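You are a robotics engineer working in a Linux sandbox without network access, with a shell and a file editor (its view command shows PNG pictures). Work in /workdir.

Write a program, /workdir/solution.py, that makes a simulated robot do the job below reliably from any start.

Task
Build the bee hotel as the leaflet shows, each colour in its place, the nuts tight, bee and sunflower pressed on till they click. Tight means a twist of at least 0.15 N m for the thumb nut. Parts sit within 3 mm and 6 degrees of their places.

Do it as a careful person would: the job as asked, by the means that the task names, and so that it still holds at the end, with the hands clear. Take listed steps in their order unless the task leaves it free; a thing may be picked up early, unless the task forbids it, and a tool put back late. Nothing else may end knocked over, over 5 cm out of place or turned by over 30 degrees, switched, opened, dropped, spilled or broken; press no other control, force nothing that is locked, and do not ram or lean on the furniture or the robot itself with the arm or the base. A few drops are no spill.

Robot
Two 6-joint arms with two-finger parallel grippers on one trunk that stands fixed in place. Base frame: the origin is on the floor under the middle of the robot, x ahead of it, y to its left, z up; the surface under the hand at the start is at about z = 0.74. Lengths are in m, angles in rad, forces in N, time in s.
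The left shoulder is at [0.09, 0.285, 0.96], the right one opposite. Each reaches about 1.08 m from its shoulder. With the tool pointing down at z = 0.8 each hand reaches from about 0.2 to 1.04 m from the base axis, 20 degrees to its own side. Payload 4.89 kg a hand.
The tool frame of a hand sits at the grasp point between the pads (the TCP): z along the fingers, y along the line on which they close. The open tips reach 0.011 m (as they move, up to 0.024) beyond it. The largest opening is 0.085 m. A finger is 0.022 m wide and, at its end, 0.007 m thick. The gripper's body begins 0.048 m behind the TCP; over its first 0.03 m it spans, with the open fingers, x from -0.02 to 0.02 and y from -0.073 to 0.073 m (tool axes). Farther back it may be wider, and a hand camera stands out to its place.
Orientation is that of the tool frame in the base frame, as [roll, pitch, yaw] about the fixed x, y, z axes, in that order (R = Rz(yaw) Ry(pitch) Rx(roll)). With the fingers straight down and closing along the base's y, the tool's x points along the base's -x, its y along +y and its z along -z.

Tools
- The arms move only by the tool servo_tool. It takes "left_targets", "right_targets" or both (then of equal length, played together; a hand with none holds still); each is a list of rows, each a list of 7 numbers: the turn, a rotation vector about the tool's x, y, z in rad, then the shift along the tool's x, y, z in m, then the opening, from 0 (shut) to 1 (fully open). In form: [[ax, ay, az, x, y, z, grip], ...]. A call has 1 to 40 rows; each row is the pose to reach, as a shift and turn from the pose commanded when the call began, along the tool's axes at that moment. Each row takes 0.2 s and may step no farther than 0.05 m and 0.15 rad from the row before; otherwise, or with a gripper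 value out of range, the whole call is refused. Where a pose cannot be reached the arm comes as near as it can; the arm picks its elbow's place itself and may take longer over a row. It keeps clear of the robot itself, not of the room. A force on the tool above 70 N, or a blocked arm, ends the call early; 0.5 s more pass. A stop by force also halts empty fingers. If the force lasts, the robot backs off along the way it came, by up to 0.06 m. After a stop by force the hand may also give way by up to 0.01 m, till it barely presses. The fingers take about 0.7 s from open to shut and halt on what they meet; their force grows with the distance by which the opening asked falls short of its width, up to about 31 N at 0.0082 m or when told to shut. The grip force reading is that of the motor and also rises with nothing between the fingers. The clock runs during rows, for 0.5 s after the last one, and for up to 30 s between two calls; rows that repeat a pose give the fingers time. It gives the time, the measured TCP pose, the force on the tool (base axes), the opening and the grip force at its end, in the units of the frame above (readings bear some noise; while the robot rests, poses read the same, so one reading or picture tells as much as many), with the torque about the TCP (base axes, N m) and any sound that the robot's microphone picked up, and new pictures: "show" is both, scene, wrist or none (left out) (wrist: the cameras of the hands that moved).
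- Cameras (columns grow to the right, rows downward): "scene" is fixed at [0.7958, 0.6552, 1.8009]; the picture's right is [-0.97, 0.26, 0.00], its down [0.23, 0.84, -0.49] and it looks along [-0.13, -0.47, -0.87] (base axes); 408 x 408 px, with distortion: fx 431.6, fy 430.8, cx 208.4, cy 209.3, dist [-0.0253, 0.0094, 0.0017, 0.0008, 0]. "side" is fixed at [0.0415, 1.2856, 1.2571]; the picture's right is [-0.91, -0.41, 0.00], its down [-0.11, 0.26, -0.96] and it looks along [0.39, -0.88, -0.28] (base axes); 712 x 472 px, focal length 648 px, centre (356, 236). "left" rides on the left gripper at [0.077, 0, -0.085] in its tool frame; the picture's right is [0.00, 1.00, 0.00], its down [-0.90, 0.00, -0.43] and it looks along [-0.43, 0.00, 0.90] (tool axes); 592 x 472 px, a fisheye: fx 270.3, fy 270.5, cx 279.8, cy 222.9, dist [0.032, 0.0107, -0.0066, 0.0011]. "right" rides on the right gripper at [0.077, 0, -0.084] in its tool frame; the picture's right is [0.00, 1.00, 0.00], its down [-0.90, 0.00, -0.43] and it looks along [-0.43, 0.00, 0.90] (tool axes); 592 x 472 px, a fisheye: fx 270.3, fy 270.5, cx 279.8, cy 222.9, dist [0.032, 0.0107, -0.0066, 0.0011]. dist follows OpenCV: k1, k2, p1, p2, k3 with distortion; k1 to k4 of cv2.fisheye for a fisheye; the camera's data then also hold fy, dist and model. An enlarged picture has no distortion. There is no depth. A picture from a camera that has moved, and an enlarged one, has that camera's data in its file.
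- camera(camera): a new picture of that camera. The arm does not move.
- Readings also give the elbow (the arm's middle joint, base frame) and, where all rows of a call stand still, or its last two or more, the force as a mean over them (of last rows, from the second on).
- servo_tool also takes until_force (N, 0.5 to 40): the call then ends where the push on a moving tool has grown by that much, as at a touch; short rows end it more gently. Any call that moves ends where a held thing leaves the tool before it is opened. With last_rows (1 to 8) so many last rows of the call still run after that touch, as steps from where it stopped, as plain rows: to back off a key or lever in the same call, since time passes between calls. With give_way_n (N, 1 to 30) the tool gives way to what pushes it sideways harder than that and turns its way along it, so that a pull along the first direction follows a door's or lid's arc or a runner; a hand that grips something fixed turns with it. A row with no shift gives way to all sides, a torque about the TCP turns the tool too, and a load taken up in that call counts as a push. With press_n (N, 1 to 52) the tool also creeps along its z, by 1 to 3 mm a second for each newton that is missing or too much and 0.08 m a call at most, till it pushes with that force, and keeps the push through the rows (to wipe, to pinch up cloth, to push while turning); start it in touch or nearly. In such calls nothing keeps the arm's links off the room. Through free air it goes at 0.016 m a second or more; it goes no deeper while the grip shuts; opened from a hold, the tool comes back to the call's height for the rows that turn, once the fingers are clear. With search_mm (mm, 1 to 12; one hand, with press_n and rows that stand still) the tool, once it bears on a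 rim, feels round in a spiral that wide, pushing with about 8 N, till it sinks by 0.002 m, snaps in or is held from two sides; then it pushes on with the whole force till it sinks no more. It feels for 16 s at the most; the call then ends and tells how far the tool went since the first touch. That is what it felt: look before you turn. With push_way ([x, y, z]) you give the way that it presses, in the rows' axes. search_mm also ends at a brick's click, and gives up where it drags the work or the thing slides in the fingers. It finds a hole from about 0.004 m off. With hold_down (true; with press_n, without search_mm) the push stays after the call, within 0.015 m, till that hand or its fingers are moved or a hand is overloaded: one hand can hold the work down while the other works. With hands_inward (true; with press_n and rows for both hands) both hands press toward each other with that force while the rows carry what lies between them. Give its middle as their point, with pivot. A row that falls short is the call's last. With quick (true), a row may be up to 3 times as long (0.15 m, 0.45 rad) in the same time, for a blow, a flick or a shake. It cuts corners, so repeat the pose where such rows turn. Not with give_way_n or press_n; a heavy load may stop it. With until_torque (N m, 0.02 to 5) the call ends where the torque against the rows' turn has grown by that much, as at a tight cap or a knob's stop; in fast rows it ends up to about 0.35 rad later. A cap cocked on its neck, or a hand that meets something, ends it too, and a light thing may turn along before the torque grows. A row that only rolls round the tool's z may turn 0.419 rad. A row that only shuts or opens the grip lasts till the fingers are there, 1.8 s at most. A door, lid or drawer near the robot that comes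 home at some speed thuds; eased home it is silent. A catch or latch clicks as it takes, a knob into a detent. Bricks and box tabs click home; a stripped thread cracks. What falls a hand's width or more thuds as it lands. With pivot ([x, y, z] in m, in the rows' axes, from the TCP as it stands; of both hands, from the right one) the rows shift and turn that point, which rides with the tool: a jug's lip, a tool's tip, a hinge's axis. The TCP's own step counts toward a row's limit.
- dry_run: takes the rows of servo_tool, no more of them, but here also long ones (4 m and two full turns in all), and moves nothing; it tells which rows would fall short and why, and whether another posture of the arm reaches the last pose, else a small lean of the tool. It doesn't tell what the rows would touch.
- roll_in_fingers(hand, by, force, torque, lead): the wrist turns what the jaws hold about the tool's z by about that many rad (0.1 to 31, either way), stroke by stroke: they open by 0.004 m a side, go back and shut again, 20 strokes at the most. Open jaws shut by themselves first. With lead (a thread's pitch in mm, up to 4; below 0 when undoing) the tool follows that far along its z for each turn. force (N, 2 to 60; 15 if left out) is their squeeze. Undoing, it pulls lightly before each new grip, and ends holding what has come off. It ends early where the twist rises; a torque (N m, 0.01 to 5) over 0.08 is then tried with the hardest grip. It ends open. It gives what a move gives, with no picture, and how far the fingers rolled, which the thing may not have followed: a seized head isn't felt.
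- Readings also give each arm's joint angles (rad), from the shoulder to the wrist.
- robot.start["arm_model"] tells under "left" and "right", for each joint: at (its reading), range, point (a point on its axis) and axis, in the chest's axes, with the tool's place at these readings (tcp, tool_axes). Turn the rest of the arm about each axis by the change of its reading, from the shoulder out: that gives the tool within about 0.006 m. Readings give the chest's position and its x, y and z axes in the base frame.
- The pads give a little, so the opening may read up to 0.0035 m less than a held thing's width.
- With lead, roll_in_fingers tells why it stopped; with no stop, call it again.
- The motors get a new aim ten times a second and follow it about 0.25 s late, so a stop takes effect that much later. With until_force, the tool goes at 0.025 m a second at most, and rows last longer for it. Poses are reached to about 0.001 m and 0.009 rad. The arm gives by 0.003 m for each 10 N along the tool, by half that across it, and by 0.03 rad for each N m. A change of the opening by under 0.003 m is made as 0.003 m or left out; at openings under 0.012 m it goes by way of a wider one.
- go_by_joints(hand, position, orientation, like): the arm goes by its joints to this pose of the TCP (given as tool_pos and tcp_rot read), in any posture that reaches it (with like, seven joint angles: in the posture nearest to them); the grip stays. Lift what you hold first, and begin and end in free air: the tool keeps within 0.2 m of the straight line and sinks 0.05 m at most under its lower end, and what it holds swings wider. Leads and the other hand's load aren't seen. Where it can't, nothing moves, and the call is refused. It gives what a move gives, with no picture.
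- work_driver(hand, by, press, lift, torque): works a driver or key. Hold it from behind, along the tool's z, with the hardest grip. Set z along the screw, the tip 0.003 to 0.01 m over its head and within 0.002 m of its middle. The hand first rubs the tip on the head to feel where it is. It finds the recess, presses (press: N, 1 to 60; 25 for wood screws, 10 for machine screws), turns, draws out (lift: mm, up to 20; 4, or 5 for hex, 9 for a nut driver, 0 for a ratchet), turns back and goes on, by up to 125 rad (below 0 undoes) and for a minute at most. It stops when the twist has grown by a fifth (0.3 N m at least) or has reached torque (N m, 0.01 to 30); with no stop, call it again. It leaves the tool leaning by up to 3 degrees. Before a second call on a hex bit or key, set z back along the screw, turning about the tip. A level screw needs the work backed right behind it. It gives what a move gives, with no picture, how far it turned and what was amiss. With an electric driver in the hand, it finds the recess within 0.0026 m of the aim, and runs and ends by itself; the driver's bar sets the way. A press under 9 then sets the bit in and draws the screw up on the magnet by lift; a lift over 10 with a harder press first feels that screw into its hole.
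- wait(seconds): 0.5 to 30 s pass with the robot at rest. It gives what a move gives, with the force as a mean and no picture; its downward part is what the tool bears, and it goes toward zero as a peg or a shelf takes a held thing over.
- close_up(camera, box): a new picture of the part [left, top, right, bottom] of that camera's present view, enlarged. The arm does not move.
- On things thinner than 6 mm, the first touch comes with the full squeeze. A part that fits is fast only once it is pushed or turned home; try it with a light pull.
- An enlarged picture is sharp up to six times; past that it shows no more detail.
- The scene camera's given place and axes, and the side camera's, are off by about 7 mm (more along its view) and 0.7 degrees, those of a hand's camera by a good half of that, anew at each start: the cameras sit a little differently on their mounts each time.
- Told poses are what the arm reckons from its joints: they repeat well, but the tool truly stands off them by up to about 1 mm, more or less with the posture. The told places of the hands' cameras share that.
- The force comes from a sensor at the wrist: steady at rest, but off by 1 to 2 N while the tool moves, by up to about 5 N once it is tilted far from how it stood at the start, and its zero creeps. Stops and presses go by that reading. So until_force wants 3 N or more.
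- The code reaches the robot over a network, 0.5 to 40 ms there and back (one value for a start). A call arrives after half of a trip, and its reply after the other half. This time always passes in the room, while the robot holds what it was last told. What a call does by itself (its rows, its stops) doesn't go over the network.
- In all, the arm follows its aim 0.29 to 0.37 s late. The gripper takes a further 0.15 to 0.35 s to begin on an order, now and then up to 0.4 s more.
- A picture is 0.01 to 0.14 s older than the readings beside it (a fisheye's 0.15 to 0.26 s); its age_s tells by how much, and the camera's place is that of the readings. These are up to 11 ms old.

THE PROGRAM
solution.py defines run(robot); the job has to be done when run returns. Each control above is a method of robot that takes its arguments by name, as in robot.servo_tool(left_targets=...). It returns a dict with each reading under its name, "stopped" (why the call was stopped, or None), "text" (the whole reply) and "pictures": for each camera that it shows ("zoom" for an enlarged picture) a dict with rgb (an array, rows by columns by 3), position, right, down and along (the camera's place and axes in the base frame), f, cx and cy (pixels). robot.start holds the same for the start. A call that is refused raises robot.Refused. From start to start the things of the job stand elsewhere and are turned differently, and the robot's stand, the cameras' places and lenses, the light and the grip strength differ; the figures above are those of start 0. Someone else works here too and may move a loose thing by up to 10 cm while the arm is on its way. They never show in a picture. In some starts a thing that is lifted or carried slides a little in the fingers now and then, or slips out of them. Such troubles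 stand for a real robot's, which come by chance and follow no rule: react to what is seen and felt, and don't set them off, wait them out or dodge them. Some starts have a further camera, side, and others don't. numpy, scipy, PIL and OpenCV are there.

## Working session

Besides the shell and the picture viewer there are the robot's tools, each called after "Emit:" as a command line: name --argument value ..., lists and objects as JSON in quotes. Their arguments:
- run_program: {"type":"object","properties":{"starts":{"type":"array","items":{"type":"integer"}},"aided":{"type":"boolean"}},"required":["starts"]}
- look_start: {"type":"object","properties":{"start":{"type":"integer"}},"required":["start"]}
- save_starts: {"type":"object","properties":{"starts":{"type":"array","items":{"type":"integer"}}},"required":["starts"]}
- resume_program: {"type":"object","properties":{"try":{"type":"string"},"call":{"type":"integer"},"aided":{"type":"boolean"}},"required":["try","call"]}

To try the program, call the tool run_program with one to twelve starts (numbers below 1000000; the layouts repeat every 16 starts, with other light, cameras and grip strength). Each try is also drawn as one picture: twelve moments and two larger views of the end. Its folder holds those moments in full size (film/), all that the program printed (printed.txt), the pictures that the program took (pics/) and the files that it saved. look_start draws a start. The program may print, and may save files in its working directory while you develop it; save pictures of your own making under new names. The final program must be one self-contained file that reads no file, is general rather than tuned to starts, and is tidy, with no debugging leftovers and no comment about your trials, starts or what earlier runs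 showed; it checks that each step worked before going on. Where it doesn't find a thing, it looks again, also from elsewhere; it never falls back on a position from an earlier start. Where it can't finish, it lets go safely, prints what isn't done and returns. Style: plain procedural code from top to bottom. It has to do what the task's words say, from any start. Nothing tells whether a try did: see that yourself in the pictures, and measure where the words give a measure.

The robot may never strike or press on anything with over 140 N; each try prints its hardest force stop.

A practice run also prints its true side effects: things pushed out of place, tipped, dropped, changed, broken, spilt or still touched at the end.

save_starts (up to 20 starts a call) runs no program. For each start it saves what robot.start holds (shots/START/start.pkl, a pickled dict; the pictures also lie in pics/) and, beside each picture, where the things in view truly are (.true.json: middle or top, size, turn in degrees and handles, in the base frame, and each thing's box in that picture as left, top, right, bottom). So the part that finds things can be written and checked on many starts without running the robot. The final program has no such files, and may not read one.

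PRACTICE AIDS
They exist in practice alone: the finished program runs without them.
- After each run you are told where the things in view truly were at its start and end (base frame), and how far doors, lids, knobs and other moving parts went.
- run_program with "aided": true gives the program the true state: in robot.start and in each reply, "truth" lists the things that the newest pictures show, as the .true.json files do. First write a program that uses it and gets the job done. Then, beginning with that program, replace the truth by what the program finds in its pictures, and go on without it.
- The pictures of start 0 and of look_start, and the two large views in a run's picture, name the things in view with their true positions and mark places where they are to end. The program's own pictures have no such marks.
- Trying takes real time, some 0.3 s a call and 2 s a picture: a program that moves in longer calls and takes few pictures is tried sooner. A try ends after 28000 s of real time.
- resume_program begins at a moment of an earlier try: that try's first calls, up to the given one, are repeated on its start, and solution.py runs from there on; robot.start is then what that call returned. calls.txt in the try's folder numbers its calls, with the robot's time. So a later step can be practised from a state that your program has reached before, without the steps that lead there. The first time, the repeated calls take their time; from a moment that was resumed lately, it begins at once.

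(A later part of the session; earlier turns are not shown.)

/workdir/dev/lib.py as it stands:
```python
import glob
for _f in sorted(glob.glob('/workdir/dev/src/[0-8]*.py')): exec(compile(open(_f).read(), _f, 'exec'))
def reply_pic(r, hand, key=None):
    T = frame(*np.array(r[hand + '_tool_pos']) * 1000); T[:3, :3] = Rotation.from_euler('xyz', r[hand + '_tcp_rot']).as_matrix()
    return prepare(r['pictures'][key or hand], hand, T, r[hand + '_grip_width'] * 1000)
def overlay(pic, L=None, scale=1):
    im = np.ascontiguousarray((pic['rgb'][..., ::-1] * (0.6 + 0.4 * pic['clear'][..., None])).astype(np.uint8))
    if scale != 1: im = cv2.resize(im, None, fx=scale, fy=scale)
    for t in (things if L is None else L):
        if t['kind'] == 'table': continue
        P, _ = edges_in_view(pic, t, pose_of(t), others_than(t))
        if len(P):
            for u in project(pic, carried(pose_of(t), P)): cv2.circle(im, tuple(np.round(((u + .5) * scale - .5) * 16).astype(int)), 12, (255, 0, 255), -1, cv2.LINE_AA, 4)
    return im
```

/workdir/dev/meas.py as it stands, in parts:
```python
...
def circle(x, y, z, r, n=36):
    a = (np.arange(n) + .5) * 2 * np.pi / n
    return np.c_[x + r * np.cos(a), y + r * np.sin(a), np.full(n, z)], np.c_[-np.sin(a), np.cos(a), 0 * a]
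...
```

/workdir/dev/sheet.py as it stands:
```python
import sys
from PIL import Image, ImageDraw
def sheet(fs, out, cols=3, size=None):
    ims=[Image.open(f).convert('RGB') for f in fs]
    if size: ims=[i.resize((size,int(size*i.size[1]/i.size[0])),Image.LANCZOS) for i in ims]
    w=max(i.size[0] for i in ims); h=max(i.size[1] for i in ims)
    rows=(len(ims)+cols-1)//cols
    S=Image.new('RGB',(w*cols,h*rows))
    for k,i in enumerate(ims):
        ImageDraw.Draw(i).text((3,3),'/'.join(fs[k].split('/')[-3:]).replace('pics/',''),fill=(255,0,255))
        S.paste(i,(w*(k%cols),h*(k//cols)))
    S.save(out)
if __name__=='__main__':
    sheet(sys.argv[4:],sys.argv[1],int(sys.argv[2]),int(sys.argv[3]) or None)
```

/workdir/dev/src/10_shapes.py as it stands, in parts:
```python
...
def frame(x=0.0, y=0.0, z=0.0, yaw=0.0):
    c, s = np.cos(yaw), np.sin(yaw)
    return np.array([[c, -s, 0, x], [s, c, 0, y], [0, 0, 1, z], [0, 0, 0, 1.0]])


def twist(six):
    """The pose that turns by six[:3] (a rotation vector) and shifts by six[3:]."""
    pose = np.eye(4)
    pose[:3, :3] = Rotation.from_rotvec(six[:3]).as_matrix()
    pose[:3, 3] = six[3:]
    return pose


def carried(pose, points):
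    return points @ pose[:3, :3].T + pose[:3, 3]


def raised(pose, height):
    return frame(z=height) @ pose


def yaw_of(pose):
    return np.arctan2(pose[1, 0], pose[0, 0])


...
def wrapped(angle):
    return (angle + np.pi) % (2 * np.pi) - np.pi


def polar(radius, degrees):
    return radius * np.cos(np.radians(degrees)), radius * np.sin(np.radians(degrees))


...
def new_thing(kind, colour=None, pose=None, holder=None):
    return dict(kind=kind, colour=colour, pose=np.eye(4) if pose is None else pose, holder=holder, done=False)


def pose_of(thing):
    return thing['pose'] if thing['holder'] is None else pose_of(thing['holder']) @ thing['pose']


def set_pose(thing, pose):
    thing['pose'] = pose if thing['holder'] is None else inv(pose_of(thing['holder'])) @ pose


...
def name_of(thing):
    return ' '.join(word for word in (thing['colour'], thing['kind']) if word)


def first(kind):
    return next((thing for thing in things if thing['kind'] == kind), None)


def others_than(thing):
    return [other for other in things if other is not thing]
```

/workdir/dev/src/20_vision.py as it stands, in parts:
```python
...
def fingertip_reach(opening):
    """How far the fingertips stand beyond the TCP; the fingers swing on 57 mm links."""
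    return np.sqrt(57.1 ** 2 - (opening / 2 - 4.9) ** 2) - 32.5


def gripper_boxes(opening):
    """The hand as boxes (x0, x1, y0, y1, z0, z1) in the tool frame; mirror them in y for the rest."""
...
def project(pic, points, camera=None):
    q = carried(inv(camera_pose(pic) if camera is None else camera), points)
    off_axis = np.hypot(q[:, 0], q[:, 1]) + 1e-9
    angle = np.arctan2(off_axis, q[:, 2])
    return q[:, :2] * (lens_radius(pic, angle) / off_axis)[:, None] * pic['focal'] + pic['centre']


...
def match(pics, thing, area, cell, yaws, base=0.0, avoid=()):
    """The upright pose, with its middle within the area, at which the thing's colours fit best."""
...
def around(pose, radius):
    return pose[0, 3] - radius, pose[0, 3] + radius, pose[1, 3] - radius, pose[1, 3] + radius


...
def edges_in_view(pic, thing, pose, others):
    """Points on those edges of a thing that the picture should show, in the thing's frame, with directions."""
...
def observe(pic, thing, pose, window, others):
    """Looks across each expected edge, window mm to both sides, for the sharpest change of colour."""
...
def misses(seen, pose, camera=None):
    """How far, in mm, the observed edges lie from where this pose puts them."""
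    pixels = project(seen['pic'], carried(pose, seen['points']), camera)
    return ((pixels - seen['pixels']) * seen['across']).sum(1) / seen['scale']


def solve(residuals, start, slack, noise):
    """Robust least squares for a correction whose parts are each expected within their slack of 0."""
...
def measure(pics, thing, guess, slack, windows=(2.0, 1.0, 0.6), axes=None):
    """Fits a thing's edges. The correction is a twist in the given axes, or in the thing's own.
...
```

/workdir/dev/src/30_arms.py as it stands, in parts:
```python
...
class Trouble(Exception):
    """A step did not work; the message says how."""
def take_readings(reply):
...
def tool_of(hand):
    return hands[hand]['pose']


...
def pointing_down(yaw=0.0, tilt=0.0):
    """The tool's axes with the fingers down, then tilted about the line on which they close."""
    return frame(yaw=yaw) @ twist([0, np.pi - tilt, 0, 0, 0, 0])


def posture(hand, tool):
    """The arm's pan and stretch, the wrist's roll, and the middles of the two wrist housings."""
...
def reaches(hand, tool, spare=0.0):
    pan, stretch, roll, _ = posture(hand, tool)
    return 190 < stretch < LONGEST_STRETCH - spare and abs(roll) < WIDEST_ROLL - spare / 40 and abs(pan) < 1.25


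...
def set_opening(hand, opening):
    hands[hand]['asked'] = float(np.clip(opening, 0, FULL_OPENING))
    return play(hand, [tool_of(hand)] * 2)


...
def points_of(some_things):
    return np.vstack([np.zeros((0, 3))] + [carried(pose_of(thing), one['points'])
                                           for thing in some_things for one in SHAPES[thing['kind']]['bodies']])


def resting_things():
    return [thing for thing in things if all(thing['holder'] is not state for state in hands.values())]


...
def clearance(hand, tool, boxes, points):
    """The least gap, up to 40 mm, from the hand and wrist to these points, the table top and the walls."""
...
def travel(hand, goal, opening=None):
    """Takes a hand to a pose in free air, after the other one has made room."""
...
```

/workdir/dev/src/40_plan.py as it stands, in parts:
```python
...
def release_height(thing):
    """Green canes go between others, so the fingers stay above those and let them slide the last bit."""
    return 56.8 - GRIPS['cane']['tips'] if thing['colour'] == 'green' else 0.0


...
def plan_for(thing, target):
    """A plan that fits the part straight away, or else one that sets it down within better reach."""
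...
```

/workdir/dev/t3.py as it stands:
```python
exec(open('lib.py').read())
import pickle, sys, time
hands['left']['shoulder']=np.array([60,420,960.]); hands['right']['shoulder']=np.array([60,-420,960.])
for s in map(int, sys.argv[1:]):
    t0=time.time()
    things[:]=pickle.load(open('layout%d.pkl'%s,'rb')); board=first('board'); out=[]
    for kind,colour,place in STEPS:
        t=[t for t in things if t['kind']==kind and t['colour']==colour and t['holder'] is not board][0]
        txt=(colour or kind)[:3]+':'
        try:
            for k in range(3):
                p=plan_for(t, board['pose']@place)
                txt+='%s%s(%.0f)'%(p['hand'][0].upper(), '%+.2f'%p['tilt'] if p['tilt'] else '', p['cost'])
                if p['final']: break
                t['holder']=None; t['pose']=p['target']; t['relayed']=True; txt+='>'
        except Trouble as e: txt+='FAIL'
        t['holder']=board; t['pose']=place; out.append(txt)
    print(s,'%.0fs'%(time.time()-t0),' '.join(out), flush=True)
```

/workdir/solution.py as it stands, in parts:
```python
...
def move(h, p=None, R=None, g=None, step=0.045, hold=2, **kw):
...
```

```bash
cd /workdir/dev; cat > src/50_look.py <<'E'
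# ---------------------------------------------------------------- looking

def wide_picture(hand, reply):
    return prepare(reply['pictures'][hand], hand, tool_of(hand), hands[hand]['opening'])


def zoom(hand, points):
    """An enlarged picture of these points."""
    lens = hands[hand]['lens']
    pixels = project(dict(lens, told=tool_of(hand) @ inv(lens['tool']) @ lens['told']), points)
    size = np.array(lens['rgb'].shape[1::-1])
    side = np.clip(np.ptp(pixels, axis=0).max() + 12, 96, 400)
    corner = np.clip((pixels.min(0) + pixels.max(0) - side) / 2, 0, size - side - 1)
    reply = call('close_up', camera=hand, box=[int(v) for v in (*corner, *(corner + side))])
    return prepare(reply['pictures']['zoom'], hand, tool_of(hand), hands[hand]['opening'])


def surroundings(thing, margin):
    points = points_of([thing])[::5]
    return np.vstack([points + [x, y, 0] for x in (-margin, margin) for y in (-margin, margin)])


def survey_pictures(shift=0.0):
    pics = []
    for hand, ys in (('left', (370, 90)), ('right', (-170, -450))):
        stops = [(x, y) for y, xs in zip(ys, ((480, 650, 810), (810, 650, 480))) for x in xs]
        for x, y in stops if hand == 'right' else stops[::-1]:
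            goal = frame(x - shift, y + shift, 1065) @ pointing_down(0, 0.25 if x > 800 else 0)
            while not reaches(hand, goal, 5):
                goal = frame(x=-10) @ goal
            travel(hand, goal, FULL_OPENING)
            pics.append(wide_picture(hand, call('camera', camera=hand)))
    return pics


def table_area():
    x, y = first('table')['pose'][:2, 3]
    return x - 370, x + 340, y - 620, y + 620


def find_furniture(pics):
    """Finds the table, the leaflet and the board."""
    for kind, cell, yaws in (('table', 10, [0]), ('leaflet', 5, range(-12, 13, 2)), ('board', 4, range(0, 360, 6))):
        thing = first(kind) or new_thing(kind)
        area = (550, 1000, -350, 200) if kind == 'table' else table_area()
        score, pose = match(pics, thing, area, cell, np.radians(yaws))
        if score < 0.4:
            raise Trouble(f'the {kind} was not found')
        thing['pose'] = pose
        if first(kind) is None:
            things.append(thing)


def spread_views(hand, point, count):
    """Poses from which a hand's camera sees the point, turned and leaning as differently as the arm allows."""
    points, boxes = points_of(resting_things()), gripper_boxes(FULL_OPENING)
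    leans = [(0, 0)] + [polar(lean, bearing) for lean in (0.3, 0.55) for bearing in range(0, 360, 45)]
    poses = [twist([*lean, 0, *point]) @ pointing_down(yaw) @ frame(-25, 0, -185)
             for lean in leans for yaw in np.radians(range(0, 360, 45))]
    poses = [pose for pose in poses if reaches(hand, pose, 12) and clearance(hand, pose, boxes, points) > 30]
    traits = np.array([np.r_[2.5 * pose[:2, 2], pose[:2, 0]] for pose in poses])
    chosen = [0] if poses else []
    while 0 < len(chosen) < min(count, len(poses)):
        chosen.append(norm(traits[:, None] - traits[chosen], axis=2).min(1).argmax())
    return sorted((poses[k] for k in chosen), key=lambda pose: posture(hand, pose)[2])


def calibrate(hand):
    """Finds how a hand's camera sits on its mount, from views of the board."""
    board, seen = first('board'), []
    for view in spread_views(hand, board['pose'][:3, 3] + 30 * UP, 6):
        travel(hand, view, FULL_OPENING)
        pic = zoom(hand, surroundings(board, 6))
        _, pose = match([pic], board, around(board['pose'], 25), 1.5, yaw_of(board['pose']) + np.radians(range(-6, 7, 2)))
        pose, share, hits = measure([pic], board, pose, [.03, .03, .05, 8, 8, 15], (5, 4, 3, 2, 1, 0.6))
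        if share > 0.55 and hits > 200:
            seen.append(observe(pic, board, pose, 0.6, others_than(board)))
    if len(seen) < 3:
        raise Trouble(f'the {hand} camera did not see the board well')

    def all_misses(change):
        return np.concatenate([misses(one, board['pose'] @ twist(change[:6]), one['pic']['told'] @ twist(change[6:]))
                               for one in seen])

    change = np.zeros(12)
    for noise in (8, 3, 1):
        change = solve(all_misses, change, [.001, .001, .1, 20, 20, 1, .01, .01, .01, 4, 4, 8], noise)
    if np.median(abs(all_misses(change))) > 0.5:
        raise Trouble('the views of the board do not agree')
    camera_error[hand] = twist(change[6:])
    board['pose'] = board['pose'] @ twist(change[:6])
    table_height[hand] = board['pose'][2, 3]
    print('calibrated', hand, len(seen), change[6:9].round(4), change[9:].round(2), change[:2].round(4), board['pose'][:3, 3].round(2), np.median(abs(all_misses(change))).round(3))  # dev


# What to look for, the largest first: kind, colour, how many, the turns to try, and the least score.
LOOSE_PARTS = (
    ('rim', None, 1, range(0, 60, 6), 0.45), ('rack', 'yellow', 1, range(-180, 180, 5), 0.3),
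    ('rack', 'white', 1, range(-180, 180, 5), 0.3), ('cane', 'green', 3, [0], 0.33), ('cane', 'brown', 1, [0], 0.33),
    ('cane', 'beige', 3, [0], 0.4), ('sunflower', None, 1, [0], 0.5), ('nut', None, 3, [0], 0.42),
    ('bee', None, 1, range(0, 360, 20), 0.3))


def find_parts(pics):
    """Finds the parts that are still on the table."""
    for pic in pics:
        pic['levels'] = {}
    for kind, colour, count, yaws, least in LOOSE_PARTS:
        for _ in range(count):
            thing = new_thing(kind, colour)
            slats = [new_thing('slat', colour, slot, thing) for slot in RACK_SLOTS] if kind == 'rack' else []
            things.extend(slats)
            score, thing['pose'] = match(pics, thing, table_area(), 3 if slats else 2,
                                         np.radians(range(-180, 0, 5) if slats else yaws),
                                         avoid=[other for other in things if other['holder'] is None])
            things.append(thing)
            print('found', name_of(thing), round(score, 2), thing['pose'][:2, 3], np.degrees(yaw_of(thing['pose'])).round())  # dev


# Turns to try when a part is looked at closely, and how free its turn is in the fit.
CLOSE_TURNS = {'cane': [0], 'nut': [0], 'slat': range(-6, 7, 2), 'rim': range(-6, 7, 2),
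               'sunflower': range(-18, 18, 4), 'bee': range(0, 360, 8)}


def locate(hand, thing, radius):
    """Measures a resting part that should lie within the radius of its known place."""
    pic = zoom(hand, surroundings(thing, radius))
    known = pose_of(thing)
    base = RACK_SLOTS[0][2, 3] if thing['kind'] == 'slat' and thing['holder'] else 0.0
    turns = np.radians(CLOSE_TURNS[thing['kind']])
    score, pose = match([pic], thing, around(known, radius), 1.0, yaw_of(known) + turns, base)
    pose, share, hits = measure([pic], thing, pose, [0, 0, 0.1 * (len(turns) > 1), 2, 2, 0.15], (2.5, 1.5, 1, 0.6))
    print('  locate', name_of(thing), 'score %.2f share %.2f hits %d' % (score, share, hits), (pose - known)[:3, 3].round(2), np.degrees(wrapped(yaw_of(pose) - yaw_of(known))).round(1))  # dev
    set_pose(thing, pose)
    if thing['kind'] == 'rim':
        fits = []
        for turn in np.radians(range(0, 360, 60)):
            marks = [observe(pic, thing, pose @ frame(yaw=turn), 0.6, others_than(thing))]
    dev_show(pic, 'locate')  # dev


def measure_board(hand):
    board = first('board')
    pic = zoom(hand, surroundings(board, 2))
    pose, share, hits = measure([pic], board, board['pose'], [.002, .002, .03, 3, 3, 1], (3, 2, 1, 0.6))
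    print('  board share %.2f hits %d' % (share, hits), (pose - board['pose'])[:3, 3].round(2), np.degrees(wrapped(yaw_of(pose) - yaw_of(board['pose']))).round(2), pose[:2, 2].round(4))  # dev
    board['pose'] = pose
    dev_show(pic, 'board')  # dev


def measure_in_hand(hand, thing):
    pic = zoom(hand, surroundings(thing, 3))
    axes = tool_of(hand) @ frame(z=fingertip_reach(hands[hand]['opening']) - 6)
    pose, share, hits = measure([pic], thing, pose_of(thing), [.004, .03, .004, 1, .3, 1], (2, 1.2, 0.6), axes)
    change = inv(axes) @ pose @ inv(pose_of(thing)) @ axes
    print('  in hand share %.2f hits %d' % (share, hits), change[:3, 3].round(2), Rotation.from_matrix(change[:3, :3]).as_rotvec().round(4))  # dev
    set_pose(thing, pose)
    dev_show(pic, 'inhand')  # dev


E
cat > src/60_handle.py <<'E'
# ---------------------------------------------------------------- handling a part

def height_of(thing):
    return max(one['corners'][:, 2].max() for one in SHAPES[thing['kind']]['bodies'])


def pick(thing, place):
    """Takes a part up, and returns the plan for it."""
    grip = GRIPS[thing['kind']]
    depth = height_of(thing) - grip['tips']
    plan = plan_for(thing, first('board')['pose'] @ place)
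    hand = plan['hand']
    print('pick', name_of(thing), hand, plan['tilt'], round(plan['cost'], 1), plan['final'])  # dev
    travel(hand, raised(pose_of(thing) @ plan['grasp'], depth + HOVER), grip['width'] + grip['spare'])
    locate(hand, thing, 12)
    move(hand, raised(pose_of(thing) @ plan['grasp'], depth + 6))
    locate(hand, thing, 4)
    reply = move(hand, pose_of(thing) @ plan['grasp'], 4.0, until_force=6)
    print('  down', reply['stopped'], (tool_of(hand) - pose_of(thing) @ plan['grasp'])[:3, 3].round(2), hands[hand]['force'])  # dev
    reply = set_opening(hand, 0)
    print('  shut', hands[hand]['opening'], reply[hand + '_grip_force'], hands[hand]['force'], (tool_of(hand) - pose_of(thing) @ plan['grasp'])[:3, 3].round(2))  # dev
    if abs(hands[hand]['opening'] - grip['width'] + 1) > 3.5:
        raise Trouble('missed')
    held = inv(tool_of(hand)) @ pose_of(thing)
    held[1, 3] = inv(plan['grasp'])[1, 3]
    thing['holder'], thing['pose'] = hands[hand], held
    measure_in_hand(hand, thing)
    move(hand, raised(tool_of(hand), 20), 5.0)
    return plan


def tool_for(thing, pose):
    return pose @ inv(thing['pose'])


def insert(thing, plan, place):
    hand, board = plan['hand'], first('board')
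    place = place @ frame(yaw=yaw_of(plan['target']) - yaw_of(board['pose'] @ place))
    mouth = {'cane': 46 - CANE_FLOOR, 'slat': 16 - GROOVE_FLOOR, 'rim': 90 - RIM_SEAT, 'nut': 90 - RIM_TOP}.get(thing['kind'], 6)
    look = {'cane': 78 - CANE_FLOOR, 'slat': 78 - GROOVE_FLOOR}.get(thing['kind'], mouth + 18)
    travel(hand, tool_for(thing, raised(board['pose'] @ place, look)))
    measure_in_hand(hand, thing)
    measure_board(hand)
    move(hand, tool_for(thing, raised(board['pose'] @ place, look)))
    move(hand, tool_for(thing, raised(board['pose'] @ place, mouth + 4)), 5.0, until_force=5)
    print('  at mouth', (pose_of(thing) - board['pose'] @ place)[:3, 3].round(2), hands[hand]['force'])  # dev
    measure_in_hand(hand, thing)
    measure_board(hand)
    move(hand, tool_for(thing, raised(board['pose'] @ place, mouth + 2)))
    print('  at mouth', (pose_of(thing) - board['pose'] @ place)[:3, 3].round(2), hands[hand]['force'])  # dev
    reply = move(hand, tool_for(thing, raised(board['pose'] @ place, release_height(thing) or -6)), 1.2, until_force=5)
    print('  in', reply['stopped'], (pose_of(thing) - board['pose'] @ place)[:3, 3].round(2), hands[hand]['force'])  # dev
    print(reply['text'])  # dev
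    set_opening(hand, GRIPS[thing['kind']]['width'] + 7)
    thing['holder'], thing['pose'], thing['done'] = board, place, True
    move(hand, raised(tool_of(hand), 45), 8.0)
    pic = zoom(hand, surroundings(thing, 10))
    pose, share, hits = measure([pic], thing, pose_of(thing), [.01, .01, .01, .5, .5, 3], (3, 2, 1, 0.6))
    print('  after share %.2f hits %d' % (share, hits), (inv(pose_of(thing)) @ pose)[:3, 3].round(2))  # dev
    dev_show(pic, 'after')  # dev


E
cat > src/80_run.py <<'E'
def begin(robot):
    link['robot'] = robot
    take_readings(robot.start)
    for hand, state in hands.items():
        state['shoulder'] = 1000 * (np.array(robot.start['chest position']) + robot.start['arm_model'][hand]['point'][0])
        state['lens'] = wide_picture(hand, robot.start)


def run(robot):
    begin(robot)
    pics = survey_pictures()
    find_furniture(pics)
    for hand in HANDS[::-1]:
        calibrate(hand)
    find_parts(pics)
    for kind, colour, place in STEPS[:13]:
        thing = next(t for t in things if t['kind'] == kind and t['colour'] == colour and not t['done'])
        plan = pick(thing, place)
        insert(thing, plan, place)
        dev_save()  # dev
E
cat > src/90_dev.py <<'E'


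# ---- practice hooks
import pickle, os, time, copy
DEV = dict(n=0, calls=0, raw=[])
_call = call
def call(control, **arguments):
    reply = _call(control, **arguments)
    DEV['calls'] += 1
    for line in reply['text'].split('\n'):
        if 'sound' in line.lower() or 'hear' in line.lower(): print('    [call %d] %s' % (DEV['calls'], line))
    if reply.get('stopped'): print('    [call %d] stopped: %s' % (DEV['calls'], reply['stopped']))
    return reply
_prepare = prepare
def prepare(raw, hand, tool, opening):
    pic = _prepare(raw, hand, tool, opening)
    DEV['n'] += 1; pic['n'] = DEV['n']
    light = {h: {k: v for k, v in s.items() if k != 'lens'} for h, s in hands.items()}
    L = [dict(t, holder=None, held_by=next((h for h in HANDS if t['holder'] is hands[h]), None), holder_at=next((i for i, o in enumerate(things) if o is t['holder']), None)) for t in things]
    pickle.dump(dict(raw=raw, hand=hand, tool=tool, opening=opening, things=L, hands=light, camera_error=camera_error, table_height=table_height, table_tint=table_tint, call=DEV['calls']), open('p%03d.pkl' % DEV['n'], 'wb'))
    return pic
def dev_show(pic, name):
    im = np.ascontiguousarray(pic['rgb'][..., ::-1].astype(np.uint8))
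    for t in things:
        if t['kind'] in ('table', 'leaflet'): continue
        if norm(pose_of(t)[:2, 3] - pic['tool'][:2, 3]) > 170: continue
        P, _ = edges_in_view(pic, t, pose_of(t), others_than(t))
        if len(P):
            for u in project(pic, carried(pose_of(t), P)):
                if abs(u).max() < 2000: cv2.circle(im, tuple(int(v) for v in np.round(u * 16)), 14, (255, 0, 255), -1, cv2.LINE_AA, 4)
    cv2.putText(im, '%d %s' % (pic['n'], name), (4, 20), 0, .7, (0, 0, 255), 2)
    cv2.imwrite('v%03d.jpg' % pic['n'], im)
    print('      (v%03d call %d)' % (pic['n'], DEV['calls']))
def dev_save():
    L = [dict(t, holder=None, held_by=next((h for h in HANDS if t['holder'] is hands[h]), None), holder_at=next((i for i, o in enumerate(things) if o is t['holder']), None)) for t in things]
    pickle.dump(dict(things=L, hands={h: {k: v for k, v in s.items()} for h, s in hands.items()}, camera_error=camera_error, table_height=table_height, table_tint=table_tint), open('state%04d.pkl' % DEV['calls'], 'wb'))
    print('  [state at call %d]' % DEV['calls'])
def dev_load(path):
    D = pickle.load(open(path, 'rb'))
    things[:] = D['things']
    for h in HANDS: hands[h].update(D['hands'][h])
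    for t in things:
        t['holder'] = hands[t['held_by']] if t['held_by'] else things[t['holder_at']] if t['holder_at'] is not None else None
    camera_error.update(D['camera_error']); table_height.update(D['table_height']); table_tint.update(D['table_tint'])
    return D
np.set_printoptions(suppress=True, linewidth=200)
E
cat > build.sh <<'E'
#!/bin/bash
# build.sh [dev [extra.py] | final]
cd /workdir/dev
if [ "$1" = final ]; then cat src/[0-8]*.py | grep -v '# dev$' > ../solution.py
else cat src/[0-9]*.py $2 > ../solution.py; fi
python3 -m py_compile ../solution.py && wc -l ../solution.py; rm -rf ../__pycache__
E
chmod +x build.sh; ./build.sh dev
```

```text
1099 ../solution.py
```

Emit:
run_program --starts '[0]'

```text
start 0: the program ran to its end; ended at 570 s after 323 calls; force stops 0; side effects: none; picture: runs/007_start0/film.png
truly, at the start (base frame, m): hexagon back board middle [0.478, -0.015, 0.785], turned 99.0 degrees; brown bamboo cane middle [0.801, 0.171, 0.767], turned 94.0 degrees; beige bamboo cane middle [0.724, 0.496, 0.767], turned 24.0 degrees; green bamboo cane middle [0.839, 0.285, 0.767], turned -66.0 degrees; beige bamboo cane middle [0.705, 0.413, 0.767], turned 133.0 degrees; green bamboo cane middle [0.452, 0.12, 0.767], turned -70.0 degrees; beige bamboo cane middle [0.739, -0.07, 0.767], turned -67.0 degrees; green bamboo cane middle [0.647, 0.432, 0.767], turned 101.0 degrees; yellow wall slat middle [0.616, 0.15, 0.781], turned -90.0 degrees; yellow wall slat middle [0.658, 0.15, 0.781], turned -90.0 degrees; yellow wall slat middle [0.7, 0.15, 0.781], turned -90.0 degrees; white wall slat middle [0.598, -0.182, 0.781], turned -95.0 degrees; white wall slat middle [0.639, -0.185, 0.781], turned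 -95.0 degrees; white wall slat middle [0.681, -0.188, 0.781], turned -95.0 degrees; hexagon rim middle [0.889, -0.457, 0.747], turned -28.0 degrees; thumb nut middle [0.806, 0.11, 0.747], turned -76.0 degrees
truly, at the end (base frame, m): hexagon back board middle [0.478, -0.016, 0.785], turned 98.0 degrees; brown bamboo cane middle [0.491, -0.015, 0.783], turned 92.0 degrees; beige bamboo cane middle [0.468, -0.033, 0.783], turned 47.0 degrees; green bamboo cane middle [0.513, 0.004, 0.783], turned -177.0 degrees; beige bamboo cane middle [0.486, 0.014, 0.783], turned 61.0 degrees; green bamboo cane middle [0.464, -0.004, 0.783], turned -61.0 degrees; beige bamboo cane middle [0.518, -0.025, 0.783], turned 77.0 degrees; green bamboo cane middle [0.495, -0.044, 0.783], turned 134.0 degrees; yellow wall slat middle [0.481, 0.05, 0.779], turned -171.0 degrees; yellow wall slat middle [0.44, -0.055, 0.779], turned -52.0 degrees; yellow wall slat middle [0.551, -0.039, 0.779], turned 68.0 degrees; white wall slat middle [0.43, 0.01, 0.779], turned -111.0 degrees; white wall slat middle [0.5, -0.08, 0.779], turned 8.0 degrees; white wall slat middle [0.542, 0.025, 0.779], turned 128.0 degrees; hexagon rim middle [0.889, -0.457, 0.747], turned -28.0 degrees; thumb nut middle [0.806, 0.11, 0.747], turned -76.0 degrees
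 by as much as was asked; the commanded pose now lies on the row's line, as far along as the tool got
  after share 0.96 hits 51 [ 0.03 -0.24 -0.48]
      (v122 call 302)
  [state at call 302]
pick white slat right 0.0 3.7 True
  locate white slat score 0.99 share 1.00 hits 71 [ 2.63  3.78 -0.07] 0.8
      (v123 call 305)
  locate white slat score 0.99 share 1.00 hits 97 [ 0.28 -0.39  0.03] -0.0
      (v124 call 307)
  down None [0.65 0.18 0.15] [ 0.7 -0.5  0.7]
  shut 10.1 31.0 [ 0.6 -0.5  0.9] [0.65 0.18 0.15]
  in hand share 1.00 hits 52 [-0.07  0.25 -0.18] [-0.0051 -0.0005  0.0021]
      (v125 call 310)
  in hand share 1.00 hits 64 [ 0.31 -0.26 -0.14] [ 0.0041 -0.0031 -0.001 ]
      (v126 call 313)
  board share 0.92 hits 111 [ 1.66  0.05 -0.18] -0.22 [0.0005 0.0001]
      (v127 call 314)
  at mouth [-0.31  0.12 13.83] [ 0.4 -0.1 -0.2]
  in hand share 1.00 hits 18 [-0.43  0.12 -0.1 ] [0.0002 0.0058 0.0009]
      (v128 call 317)
  board share 0.94 hits 88 [ 0.49 -1.4   0.04] -0.7 [0.     0.0005]
      (v129 call 318)
  at mouth [-0.53 -0.29 11.98] [ 0.7  0.1 -0.4]
    [call 320] stopped: stopped in row 12 (right hand): the force on the tool changed by as much as was asked; the commanded pose now lies on the row's line, as far along as the tool got
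  in stopped in row 12 (right hand): the force on the tool changed by as much as was asked; the commanded pose now lies on the row's line, as far along as the tool got [ 0.05 -0.35  0.78] [ 0.6 -0.5  0.1]
time_s: 566.8
left_tool_pos: [0.4375, 0.4495, 1.0493]
left_tcp_rot: [-3.141, 0.004, -3.135]
left_ft_force: [-0.6, -0.1, 0.2]
left_torque: [0.01, -0.09, -0.01]
left_grip_width: 0.0167
left_grip_force: 0.1
left_joint angles: [-0.442, -0.316, 0.0, 2.073, 1.761, 1.569, -0.435]
left_elbow: [-0.0562, 0.357, 1.3639]
right_tool_pos: [0.5422, 0.0255, 0.816]
right_tcp_rot: [-3.14, 0.004, 2.236]
right_ft_force: [0.6, -0.5, 0.1]
right_torque: [0.11, 0.1, 0.0]
right_grip_width: 0.0101
right_grip_force: 30.5
right_joint angles: [0.541, 0.606, 0.0, 1.66, 2.265, 1.574, 1.449]
right_elbow: [0.264, -0.2891, 1.3091]
right joints allow a turn about the tool's z of: [1.571, -4.363]
chest position: [-0.0, 0.0003, 0.9601]
chest axes: [[1.0, 0.0, 0.0], [0.0, 1.0, 0.0], [0.0, 0.0, 1.0]]
stopped in row 12 (right hand): the force on the tool changed by as much as was asked; the commanded pose now lies on the row's line, as far along as the tool got
  after share 1.00 hits 50 [0.   0.1  0.73]
      (v130 call 323)
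  [state at call 323]
```

```bash
cd /workdir; grep -v -E '^(left_|right_|chest|time_s|right joints|left joints|stopped in|      \(v|  \[state|    \[call)' runs/007_start0/printed.txt | sed 's/stopped in row \([0-9]*\).*tool got/STOP\1/' | head -150
```

```text
calibrated right 6 [-0.002   0.0027  0.0033] [ 2.32  3.45 11.72] [0.0003 0.0003] [490.53 -13.34 738.92] 6.89
calibrated left 6 [ 0.0011  0.0091 -0.0003] [3.39 1.05 6.43] [0.0008 0.0001] [488.58 -13.59 739.  ] 1.269
found rim 0.87 [ 886. -456.] 30.0
found yellow rack 0.66 [657. 151.] -90.0
found white rack 0.73 [ 636. -188.] -95.0
found green cane 0.64 [450. 118.] 0.0
found green cane 0.63 [644. 430.] 0.0
found green cane 0.6 [836. 284.] 0.0
found brown cane 0.58 [798. 170.] 0.0
found beige cane 0.81 [702. 412.] 0.0
found beige cane 0.72 [722. 494.] 0.0
found beige cane 0.71 [738. -72.] 0.0
found sunflower 0.74 [648. -82.] 0.0
found nut 0.91 [512. 132.] 0.0
found nut 0.9 [678. 258.] 0.0
found nut 0.87 [802. 108.] 0.0
found bee 0.46 [ 672. -368.] -40.0
pick brown cane left 0.0 1.6 True
  locate brown cane score 0.87 share 0.97 hits 103 [ 1.03  1.11 -0.05] 0.0
  locate brown cane score 0.90 share 1.00 hits 106 [ 0.49 -0.02  0.03] 0.0
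  down None [0.59 0.01 0.65] [ 0.1 -0.4  0.2]
  shut 22.3 31.0 [ 0.  -0.2  0.1] [0.69 0.01 0.75]
  in hand share 0.99 hits 69 [ 0.97 -1.13 -0.27] [ 0.0018 -0.0069  0.    ]
  in hand share 1.00 hits 67 [-0.33  0.11 -0.26] [-0.0004  0.0005  0.0001]
  board share 0.99 hits 473 [0.23 0.29 0.15] -0.01 [0.0017 0.0007]
  at mouth [ 0.52 -0.56 33.26] [ 0.  -0.5  0.6]
  in hand share 0.96 hits 65 [ 0.09 -0.1   0.26] [ 0.001  -0.0008  0.0001]
  board share 0.98 hits 440 [ 0.06 -0.28 -0.08] 0.01 [0.0013 0.0011]
  at mouth [-0.58  0.17 32.18] [ 0.3 -0.4  0. ]
  in STOP30 [ 0.17 -0.2   0.08] [ 0.  -0.4  0.7]
  after share 0.96 hits 65 [ 0.03  0.11 -0.25]
pick beige cane left 0.0 1.4 True
  locate beige cane score 0.88 share 1.00 hits 106 [ 1.58  0.49 -0.02] 0.0
  locate beige cane score 0.90 share 1.00 hits 106 [0.31 0.08 0.01] 0.0
  down None [-0.09 -0.37  0.43] [ 0.1 -0.2  0.2]
  shut 22.3 30.8 [-0.3 -0.4  0.8] [-0.09 -0.37  0.63]
  in hand share 1.00 hits 67 [ 0.06 -0.59 -0.19] [0.0041 0.0024 0.    ]
  in hand share 1.00 hits 65 [-1.36 -0.87 -0.12] [ 0.0011 -0.0031 -0.    ]
  board share 0.99 hits 378 [-0.05 -0.02 -0.04] 0.01 [0.0016 0.0002]
  at mouth [ 0.06  0.67 34.07] [-0.3 -0.6  0.3]
  in hand share 1.00 hits 65 [ 0.17 -0.02  0.16] [0.0004 0.0007 0.    ]
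  board share 0.99 hits 351 [ 0.17  0.06 -0.11] -0.05 [0.0022 0.0003]
  at mouth [-0.51 -0.   32.11] [-0.2 -0.3  0.2]
  in STOP30 [-0.21 -0.3   0.11] [ 0.  -0.3  0.6]
  after share 1.00 hits 67 [-0.08 -0.19 -0.19]
pick beige cane left 0.0 1.5 True
  locate beige cane score 0.87 share 1.00 hits 106 [0.49 1.64 0.01] 0.0
  locate beige cane score 0.89 share 1.00 hits 106 [ 0.17 -0.01  0.01] 0.0
  down None [-0.76 -0.53  0.2 ] [ 0.1 -0.5  0.2]
  shut 23.2 31.6 [ 0.  -0.6  0.7] [-0.66 -0.63  0.3 ]
  in hand share 0.98 hits 65 [-0.17  0.31 -0.09] [ 0.0034  0.0052 -0.0001]
  in hand share 0.99 hits 68 [-0.39  0.69  0.06] [ 0.0004 -0.0073 -0.0002]
  board share 0.96 hits 355 [-0.31  0.25  0.3 ] 0.05 [0.0016 0.0009]
  at mouth [ 0.29 -0.14 33.89] [ 0.3 -0.5 -0.2]
  in hand share 0.99 hits 67 [ 0.01 -0.29  0.43] [-0.0004 -0.0016 -0.    ]
  board share 0.97 hits 359 [ 0.12 -0.24 -0.22] -0.02 [0.0013 0.0015]
  at mouth [ 0.61 -0.28 32.26] [ 0.2 -0.7 -0.1]
  in STOP30 [-0.27 -0.28 -0.34] [ 0.1 -0.3  0.6]
  after share 0.99 hits 67 [-0.34  0.06 -0.61]
pick beige cane right 0.0 1.8 True
  locate beige cane score 0.87 share 1.00 hits 106 [ 0.68  1.44 -0.13] 0.0
  locate beige cane score 0.89 share 1.00 hits 106 [-0.07  0.27  0.01] 0.0
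  down None [-0.71  0.19  0.24] [ 0.7 -0.3  0.6]
  shut 23.2 31.5 [ 1.2 -0.5  0.5] [-0.61  0.29  0.34]
  in hand share 1.00 hits 66 [0.04 0.25 0.24] [-0.0026  0.0003 -0.    ]
  in hand share 0.97 hits 65 [-0.58 -0.07  0.1 ] [ 0.0001 -0.0039 -0.    ]
  board share 0.96 hits 357 [ 1.79  0.27 -0.17] -0.21 [0.0011 0.0012]
  at mouth [ 0.47 -0.47 33.94] [ 1.  -0.6  0.4]
  in hand share 1.00 hits 66 [-0.02 -0.08 -0.21] [ 0.0005  0.0008 -0.    ]
  board share 0.99 hits 339 [ 0.06 -0.03  0.15] 0.0 [0.0012 0.0013]
  at mouth [ 0.61  0.3  31.9 ] [ 0.8 -0.5  0.4]
  in STOP31 [-0.77  0.45 -0.5 ] [ 0.2 -0.3  0.9]
  after share 0.96 hits 65 [ 0.09 -0.16 -0.4 ]
pick green cane left 0.0 3.0 True
  locate green cane score 0.87 share 1.00 hits 106 [ 0.5   1.45 -0.02] 0.0
  locate green cane score 0.90 share 1.00 hits 106 [ 0.04  0.06 -0.01] 0.0
  down None [ 0.06 -0.11 -0.25] [-0.4 -0.2  0.5]
  shut 22.9 30.8 [-0.2 -0.3  0.8] [ 0.16 -0.01 -0.05]
  in hand share 0.98 hits 65 [-0.66 -0.51 -0.46] [ 0.0027  0.0035 -0.0001]
  in hand share 0.98 hits 65 [0.27 0.31 0.38] [ 0.0003 -0.     -0.    ]
  board share 0.99 hits 342 [-1.95 -0.    0.1 ] 0.22 [0.0016 0.0005]
  at mouth [-0.38  0.08 34.05] [-0.7 -0.2  0.4]
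  in hand share 0.99 hits 66 [-0.16 -0.25 -0.08] [ 0.0002  0.0014 -0.    ]
  board share 0.98 hits 321 [ 0.18 -0.25 -0.11] 0.0 [0.0022 0.    ]
  at mouth [ 0.07  0.39 32.41] [-0.3 -0.7  0.2]
  in None [-0.2  -0.07 17.71] [-0.6 -0.2  0.3]
  after share 1.00 hits 68 [ 0.18 -0.01 -0.47]
pick green cane left 0.0 3.1 True
  locate green cane score 0.87 share 0.99 hits 105 [ 0.93  1.82 -0.05] 0.0
  locate green cane score 0.90 share 1.00 hits 106 [ 0.14  0.03 -0.02] 0.0
  down None [-0.27 -0.35 -0.71] [-0.7 -0.1  0.2]
  shut 23.599999999999998 30.7 [-0.7 -0.1  0.4] [-0.17 -0.35 -0.61]
  in hand share 1.00 hits 67 [-0.31  0.41  0.04] [ 0.0008 -0.0029 -0.0001]
  in hand share 0.99 hits 68 [-0.51  0.63  0.09] [-0.0005 -0.0003 -0.0001]
  board share 0.95 hits 314 [-0.11  0.25  0.11] 0.01 [0.0008 0.0007]
  at mouth [ 0.21 -0.34 34.1 ] [-0.5 -0.6  0.2]
  in hand share 0.96 hits 67 [0.12 0.13 0.09] [ 0.0006  0.0013 -0.0001]
  board share 0.96 hits 276 [-0.07 -0.14 -0.06] 0.01 [0.0004 0.0007]
  at mouth [ 0.28 -0.06 31.68] [-0.4 -0.2  0.2]
  in None [-0.02 -0.13 17.48] [-0.4 -0.3  0.3]
  after share 0.97 hits 66 [-0.34 -0.11 -0.61]
pick green cane left 0.0 3.0 True
  locate green cane score 0.86 share 1.00 hits 106 [ 1.29  0.9  -0.02] 0.0
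  locate green cane score 0.90 share 1.00 hits 106 [-0.27  0.5  -0.03] 0.0
  down None [-0.42  0.4   0.06] [-0.6 -0.1  0.2]
  shut 22.9 30.6 [-0.6 -0.3  1.2] [-0.42  0.3   0.46]
  in hand share 1.00 hits 66 [-0.43 -0.16 -0.46] [-0.0041  0.0112  0.0001]
  in hand share 0.59 hits 37 [-0.88 -0.77 -0.46] [ 0.0094 -0.0323  0.0002]
  board share 0.99 hits 338 [-0.14 -0.09 -0.  ] -0.03 [0.0017 0.0009]
  at mouth [ 0.01  0.74 33.6 ] [-0.5  0.1  0.2]
  in hand share 0.97 hits 63 [-1.27 -0.46 -0.08] [-0.0066  0.0293  0.0001]
  board share 1.00 hits 305 [ 0.18 -0.02  0.22] 0.01 [0.0018 0.0014]
  at mouth [-0.25 -0.24 32.07] [-0.5  0.   0.3]
  in None [-0.35 -0.14 17.37] [-0.6 -0.4  0.2]
  after share 1.00 hits 68 [-0.11 -0.05 -0.6 ]
pick yellow slat right 0.0 4.1 True
  locate yellow slat score 1.00 share 0.89 hits 48 [ 1.23 -8.   -0.09] -0.2
  locate yellow slat score 1.00 share 0.68 hits 66 [ 0.06 -1.97 -0.  ] 0.1
  down None [-0.28  0.17  0.4 ] [ 0.4 -0.4  0.9]
  shut 10.1 30.6 [ 0.6 -0.5  0.3] [-0.18  0.17  0.4 ]
  in hand share 0.40 hits 19 [-1.15 -0.29  0.22] [-0.0004 -0.0066 -0.0023]
  in hand share 0.47 hits 29 [-1.63 -0.37 -0.38] [ 0.     -0.0119 -0.0029]
  board share 0.99 hits 302 [ 1.85 -0.02 -0.61] -0.18 [-0.0003 -0.0013]
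  at mouth [-0.31 -1.06 14.23] [0.1 0.1 0. ]
  in hand share 0.90 hits 54 [-4.82  0.36  0.04] [-0.0047 -0.0115  0.0004]
  board share 0.98 hits 216 [-0.   -0.12  0.36] 0.0 [-0.0016 -0.0023]
  at mouth [ 0.37  0.27 12.14] [ 0.6  0.  -0.4]
  in STOP14 [-0.48  0.8   0.68] [ 0.4 -0.3  0.7]
  after share 1.00 hits 98 [-0.24 -0.37  0.18]
pick yellow slat left 0.0 4.1 True
  locate yellow slat score 1.00 share 0.78 hits 59 [-0.53  2.78 -0.  ] 0.2
  locate yellow slat score 1.00 share 0.68 hits 67 [ 0.02  2.51 -0.01] -0.1
  down None [-0.18 -0.29 -0.49] [-0.4 -0.3  0.5]
  shut 10.1 30.1 [-0.2 -0.6  0.3] [-0.08 -0.29 -0.49]
  in hand share 0.70 hits 35 [-0.76 -0.   -0.05] [-0.0064  0.0208  0.0003]
  in hand share 0.88 hits 53 [-3.74 -0.78  0.01] [ 0.0025 -0.0158 -0.0037]
  board share 0.97 hits 264 [-1.89  0.95 -0.01] 0.18 [0.0023 0.0005]
  at mouth [-0.88 -0.03 14.04] [-0.5 -0.2 -0.2]
  in hand share 1.00 hits 60 [-1.    0.05 -0.58] [ 0.0027 -0.0136  0.    ]
  board share 0.96 hits 151 [ 0.1  -0.36  0.22] 0.04 [0.003  0.0024]
  at mouth [ 1.14 -0.42 12.12] [-0.6 -0.2 -0.3]
  in STOP12 [ 0.14 -0.02  0.52] [-0.3 -0.2  0.9]
  after share 1.00 hits 98 [-0.19  0.13  0.  ]
pick yellow slat left 0.0 3.8 True
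  locate yellow slat score 1.00 share 0.87 hits 47 [-0.9  5.   0. ] 0.0
  locate yellow slat score 1.00 share 0.61 hits 60 [ 0.28  4.08 -0.02] 0.2
  down None [0.92 0.22 0.12] [-0.9 -0.2  0.9]
  shut 10.1 30.4 [-0.6  0.1  0.5] [0.92 0.32 0.22]
  in hand share 0.46 hits 23 [-1.65 -0.11 -0.13] [-0.0041 -0.0064 -0.0001]
  in hand share 0.22 hits 11 [-0.18  0.11  0.35] [ 0.0025 -0.0111  0.0014]
```

View /workdir/runs/007_start0/film.png

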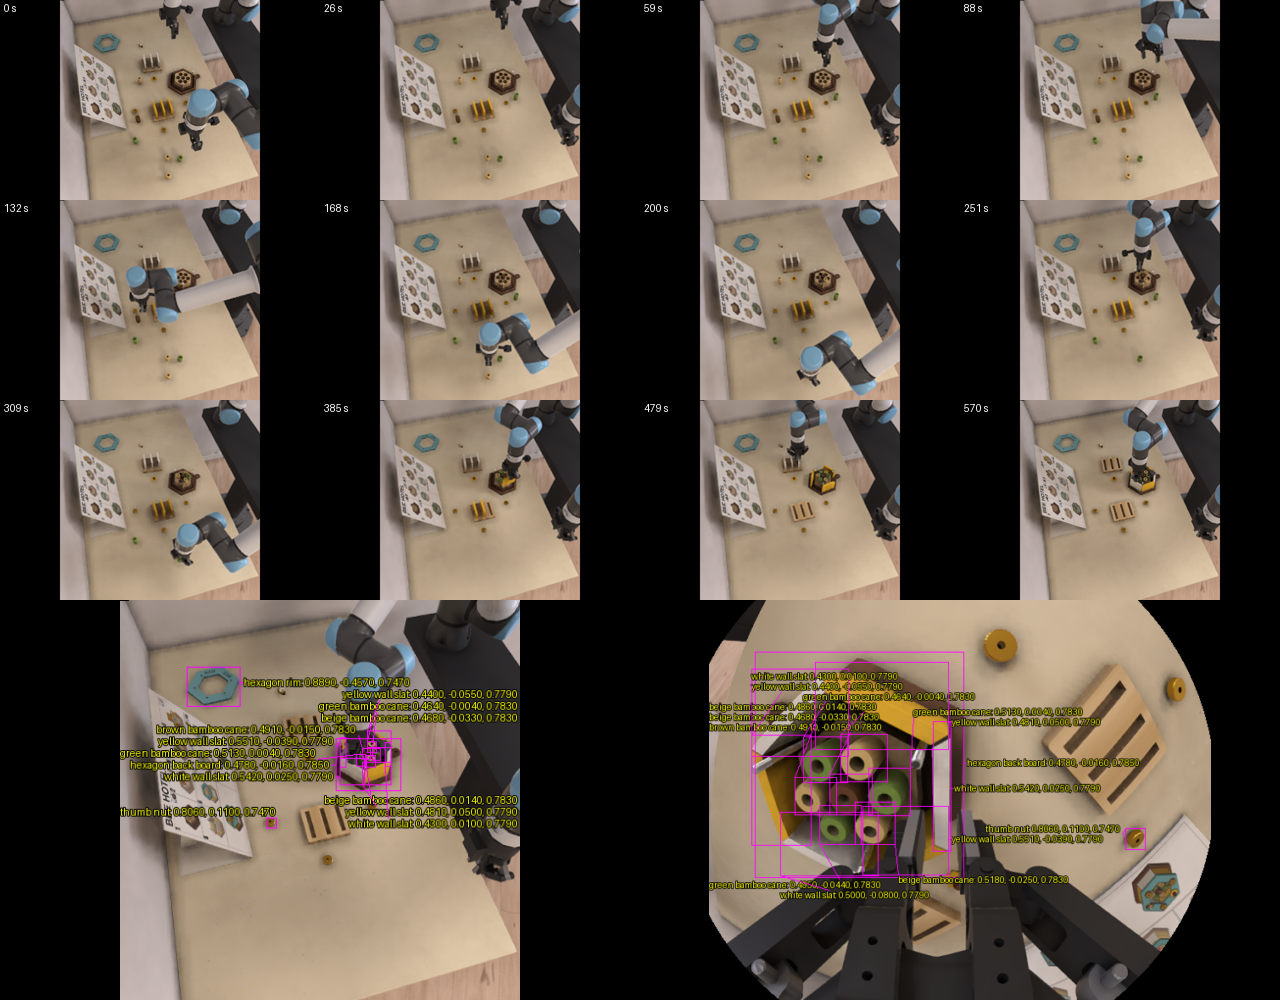

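```bash
cd /workdir; head -c 900 runs/007_start0/calls.txt; echo; grep -A22 'pick yellow slat right' runs/007_start0/printed.txt | grep -E 'v[0-9]{3}' | tr '\n' ' '; cd runs/007_start0; python3 ../../dev/sheet.py ../../pics/s.png 4 400 v075.jpg v076.jpg v077.jpg v078.jpg v080.jpg v123.jpg v126.jpg v128.jpg v129.jpg v130.jpg v070.jpg v072.jpg
```

```text
1 3.4 s servo_tool
2 6.9 s servo_tool
3 6.9 s camera
4 9.6 s servo_tool
5 9.6 s camera
6 12.1 s servo_tool
7 12.1 s camera
8 15.5 s servo_tool
9 15.5 s camera
10 18.2 s servo_tool
11 18.2 s camera
12 20.9 s servo_tool
13 20.9 s camera
14 22.8 s servo_tool
15 26.1 s servo_tool
16 26.1 s camera
17 28.8 s servo_tool
18 28.8 s camera
19 31.5 s servo_tool
20 31.5 s camera
21 34.8 s servo_tool
22 34.9 s camera
23 37.6 s servo_tool
24 37.6 s camera
25 40.3 s servo_tool
26 40.3 s camera
27 48.6 s servo_tool
28 48.7 s close_up
29 53.4 s servo_tool
30 53.4 s close_up
31 58.8 s servo_tool
32 58.8 s close_up
33 64.1 s servo_tool
34 64.1 s close_up
35 68.8 s servo_tool
36 68.8 s close_up
37 73.5 s servo_tool
38 73.5 s close_up
39 79.9 s servo_tool
40 81.7 s servo_tool
41 87.5 s servo_tool
42 89.8 s servo_tool
43 89.8 s close_up
44 94.5 s servo_tool
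45 94.5 s close_up
46 99.2 s servo_tool
47 99.2 s cl
      (v083 call 200)       (v084 call 202)       (v085 call 205)       (v086 call 208)       (v087 call 209)       (v088 call 212)       (v089 call 213) 
```

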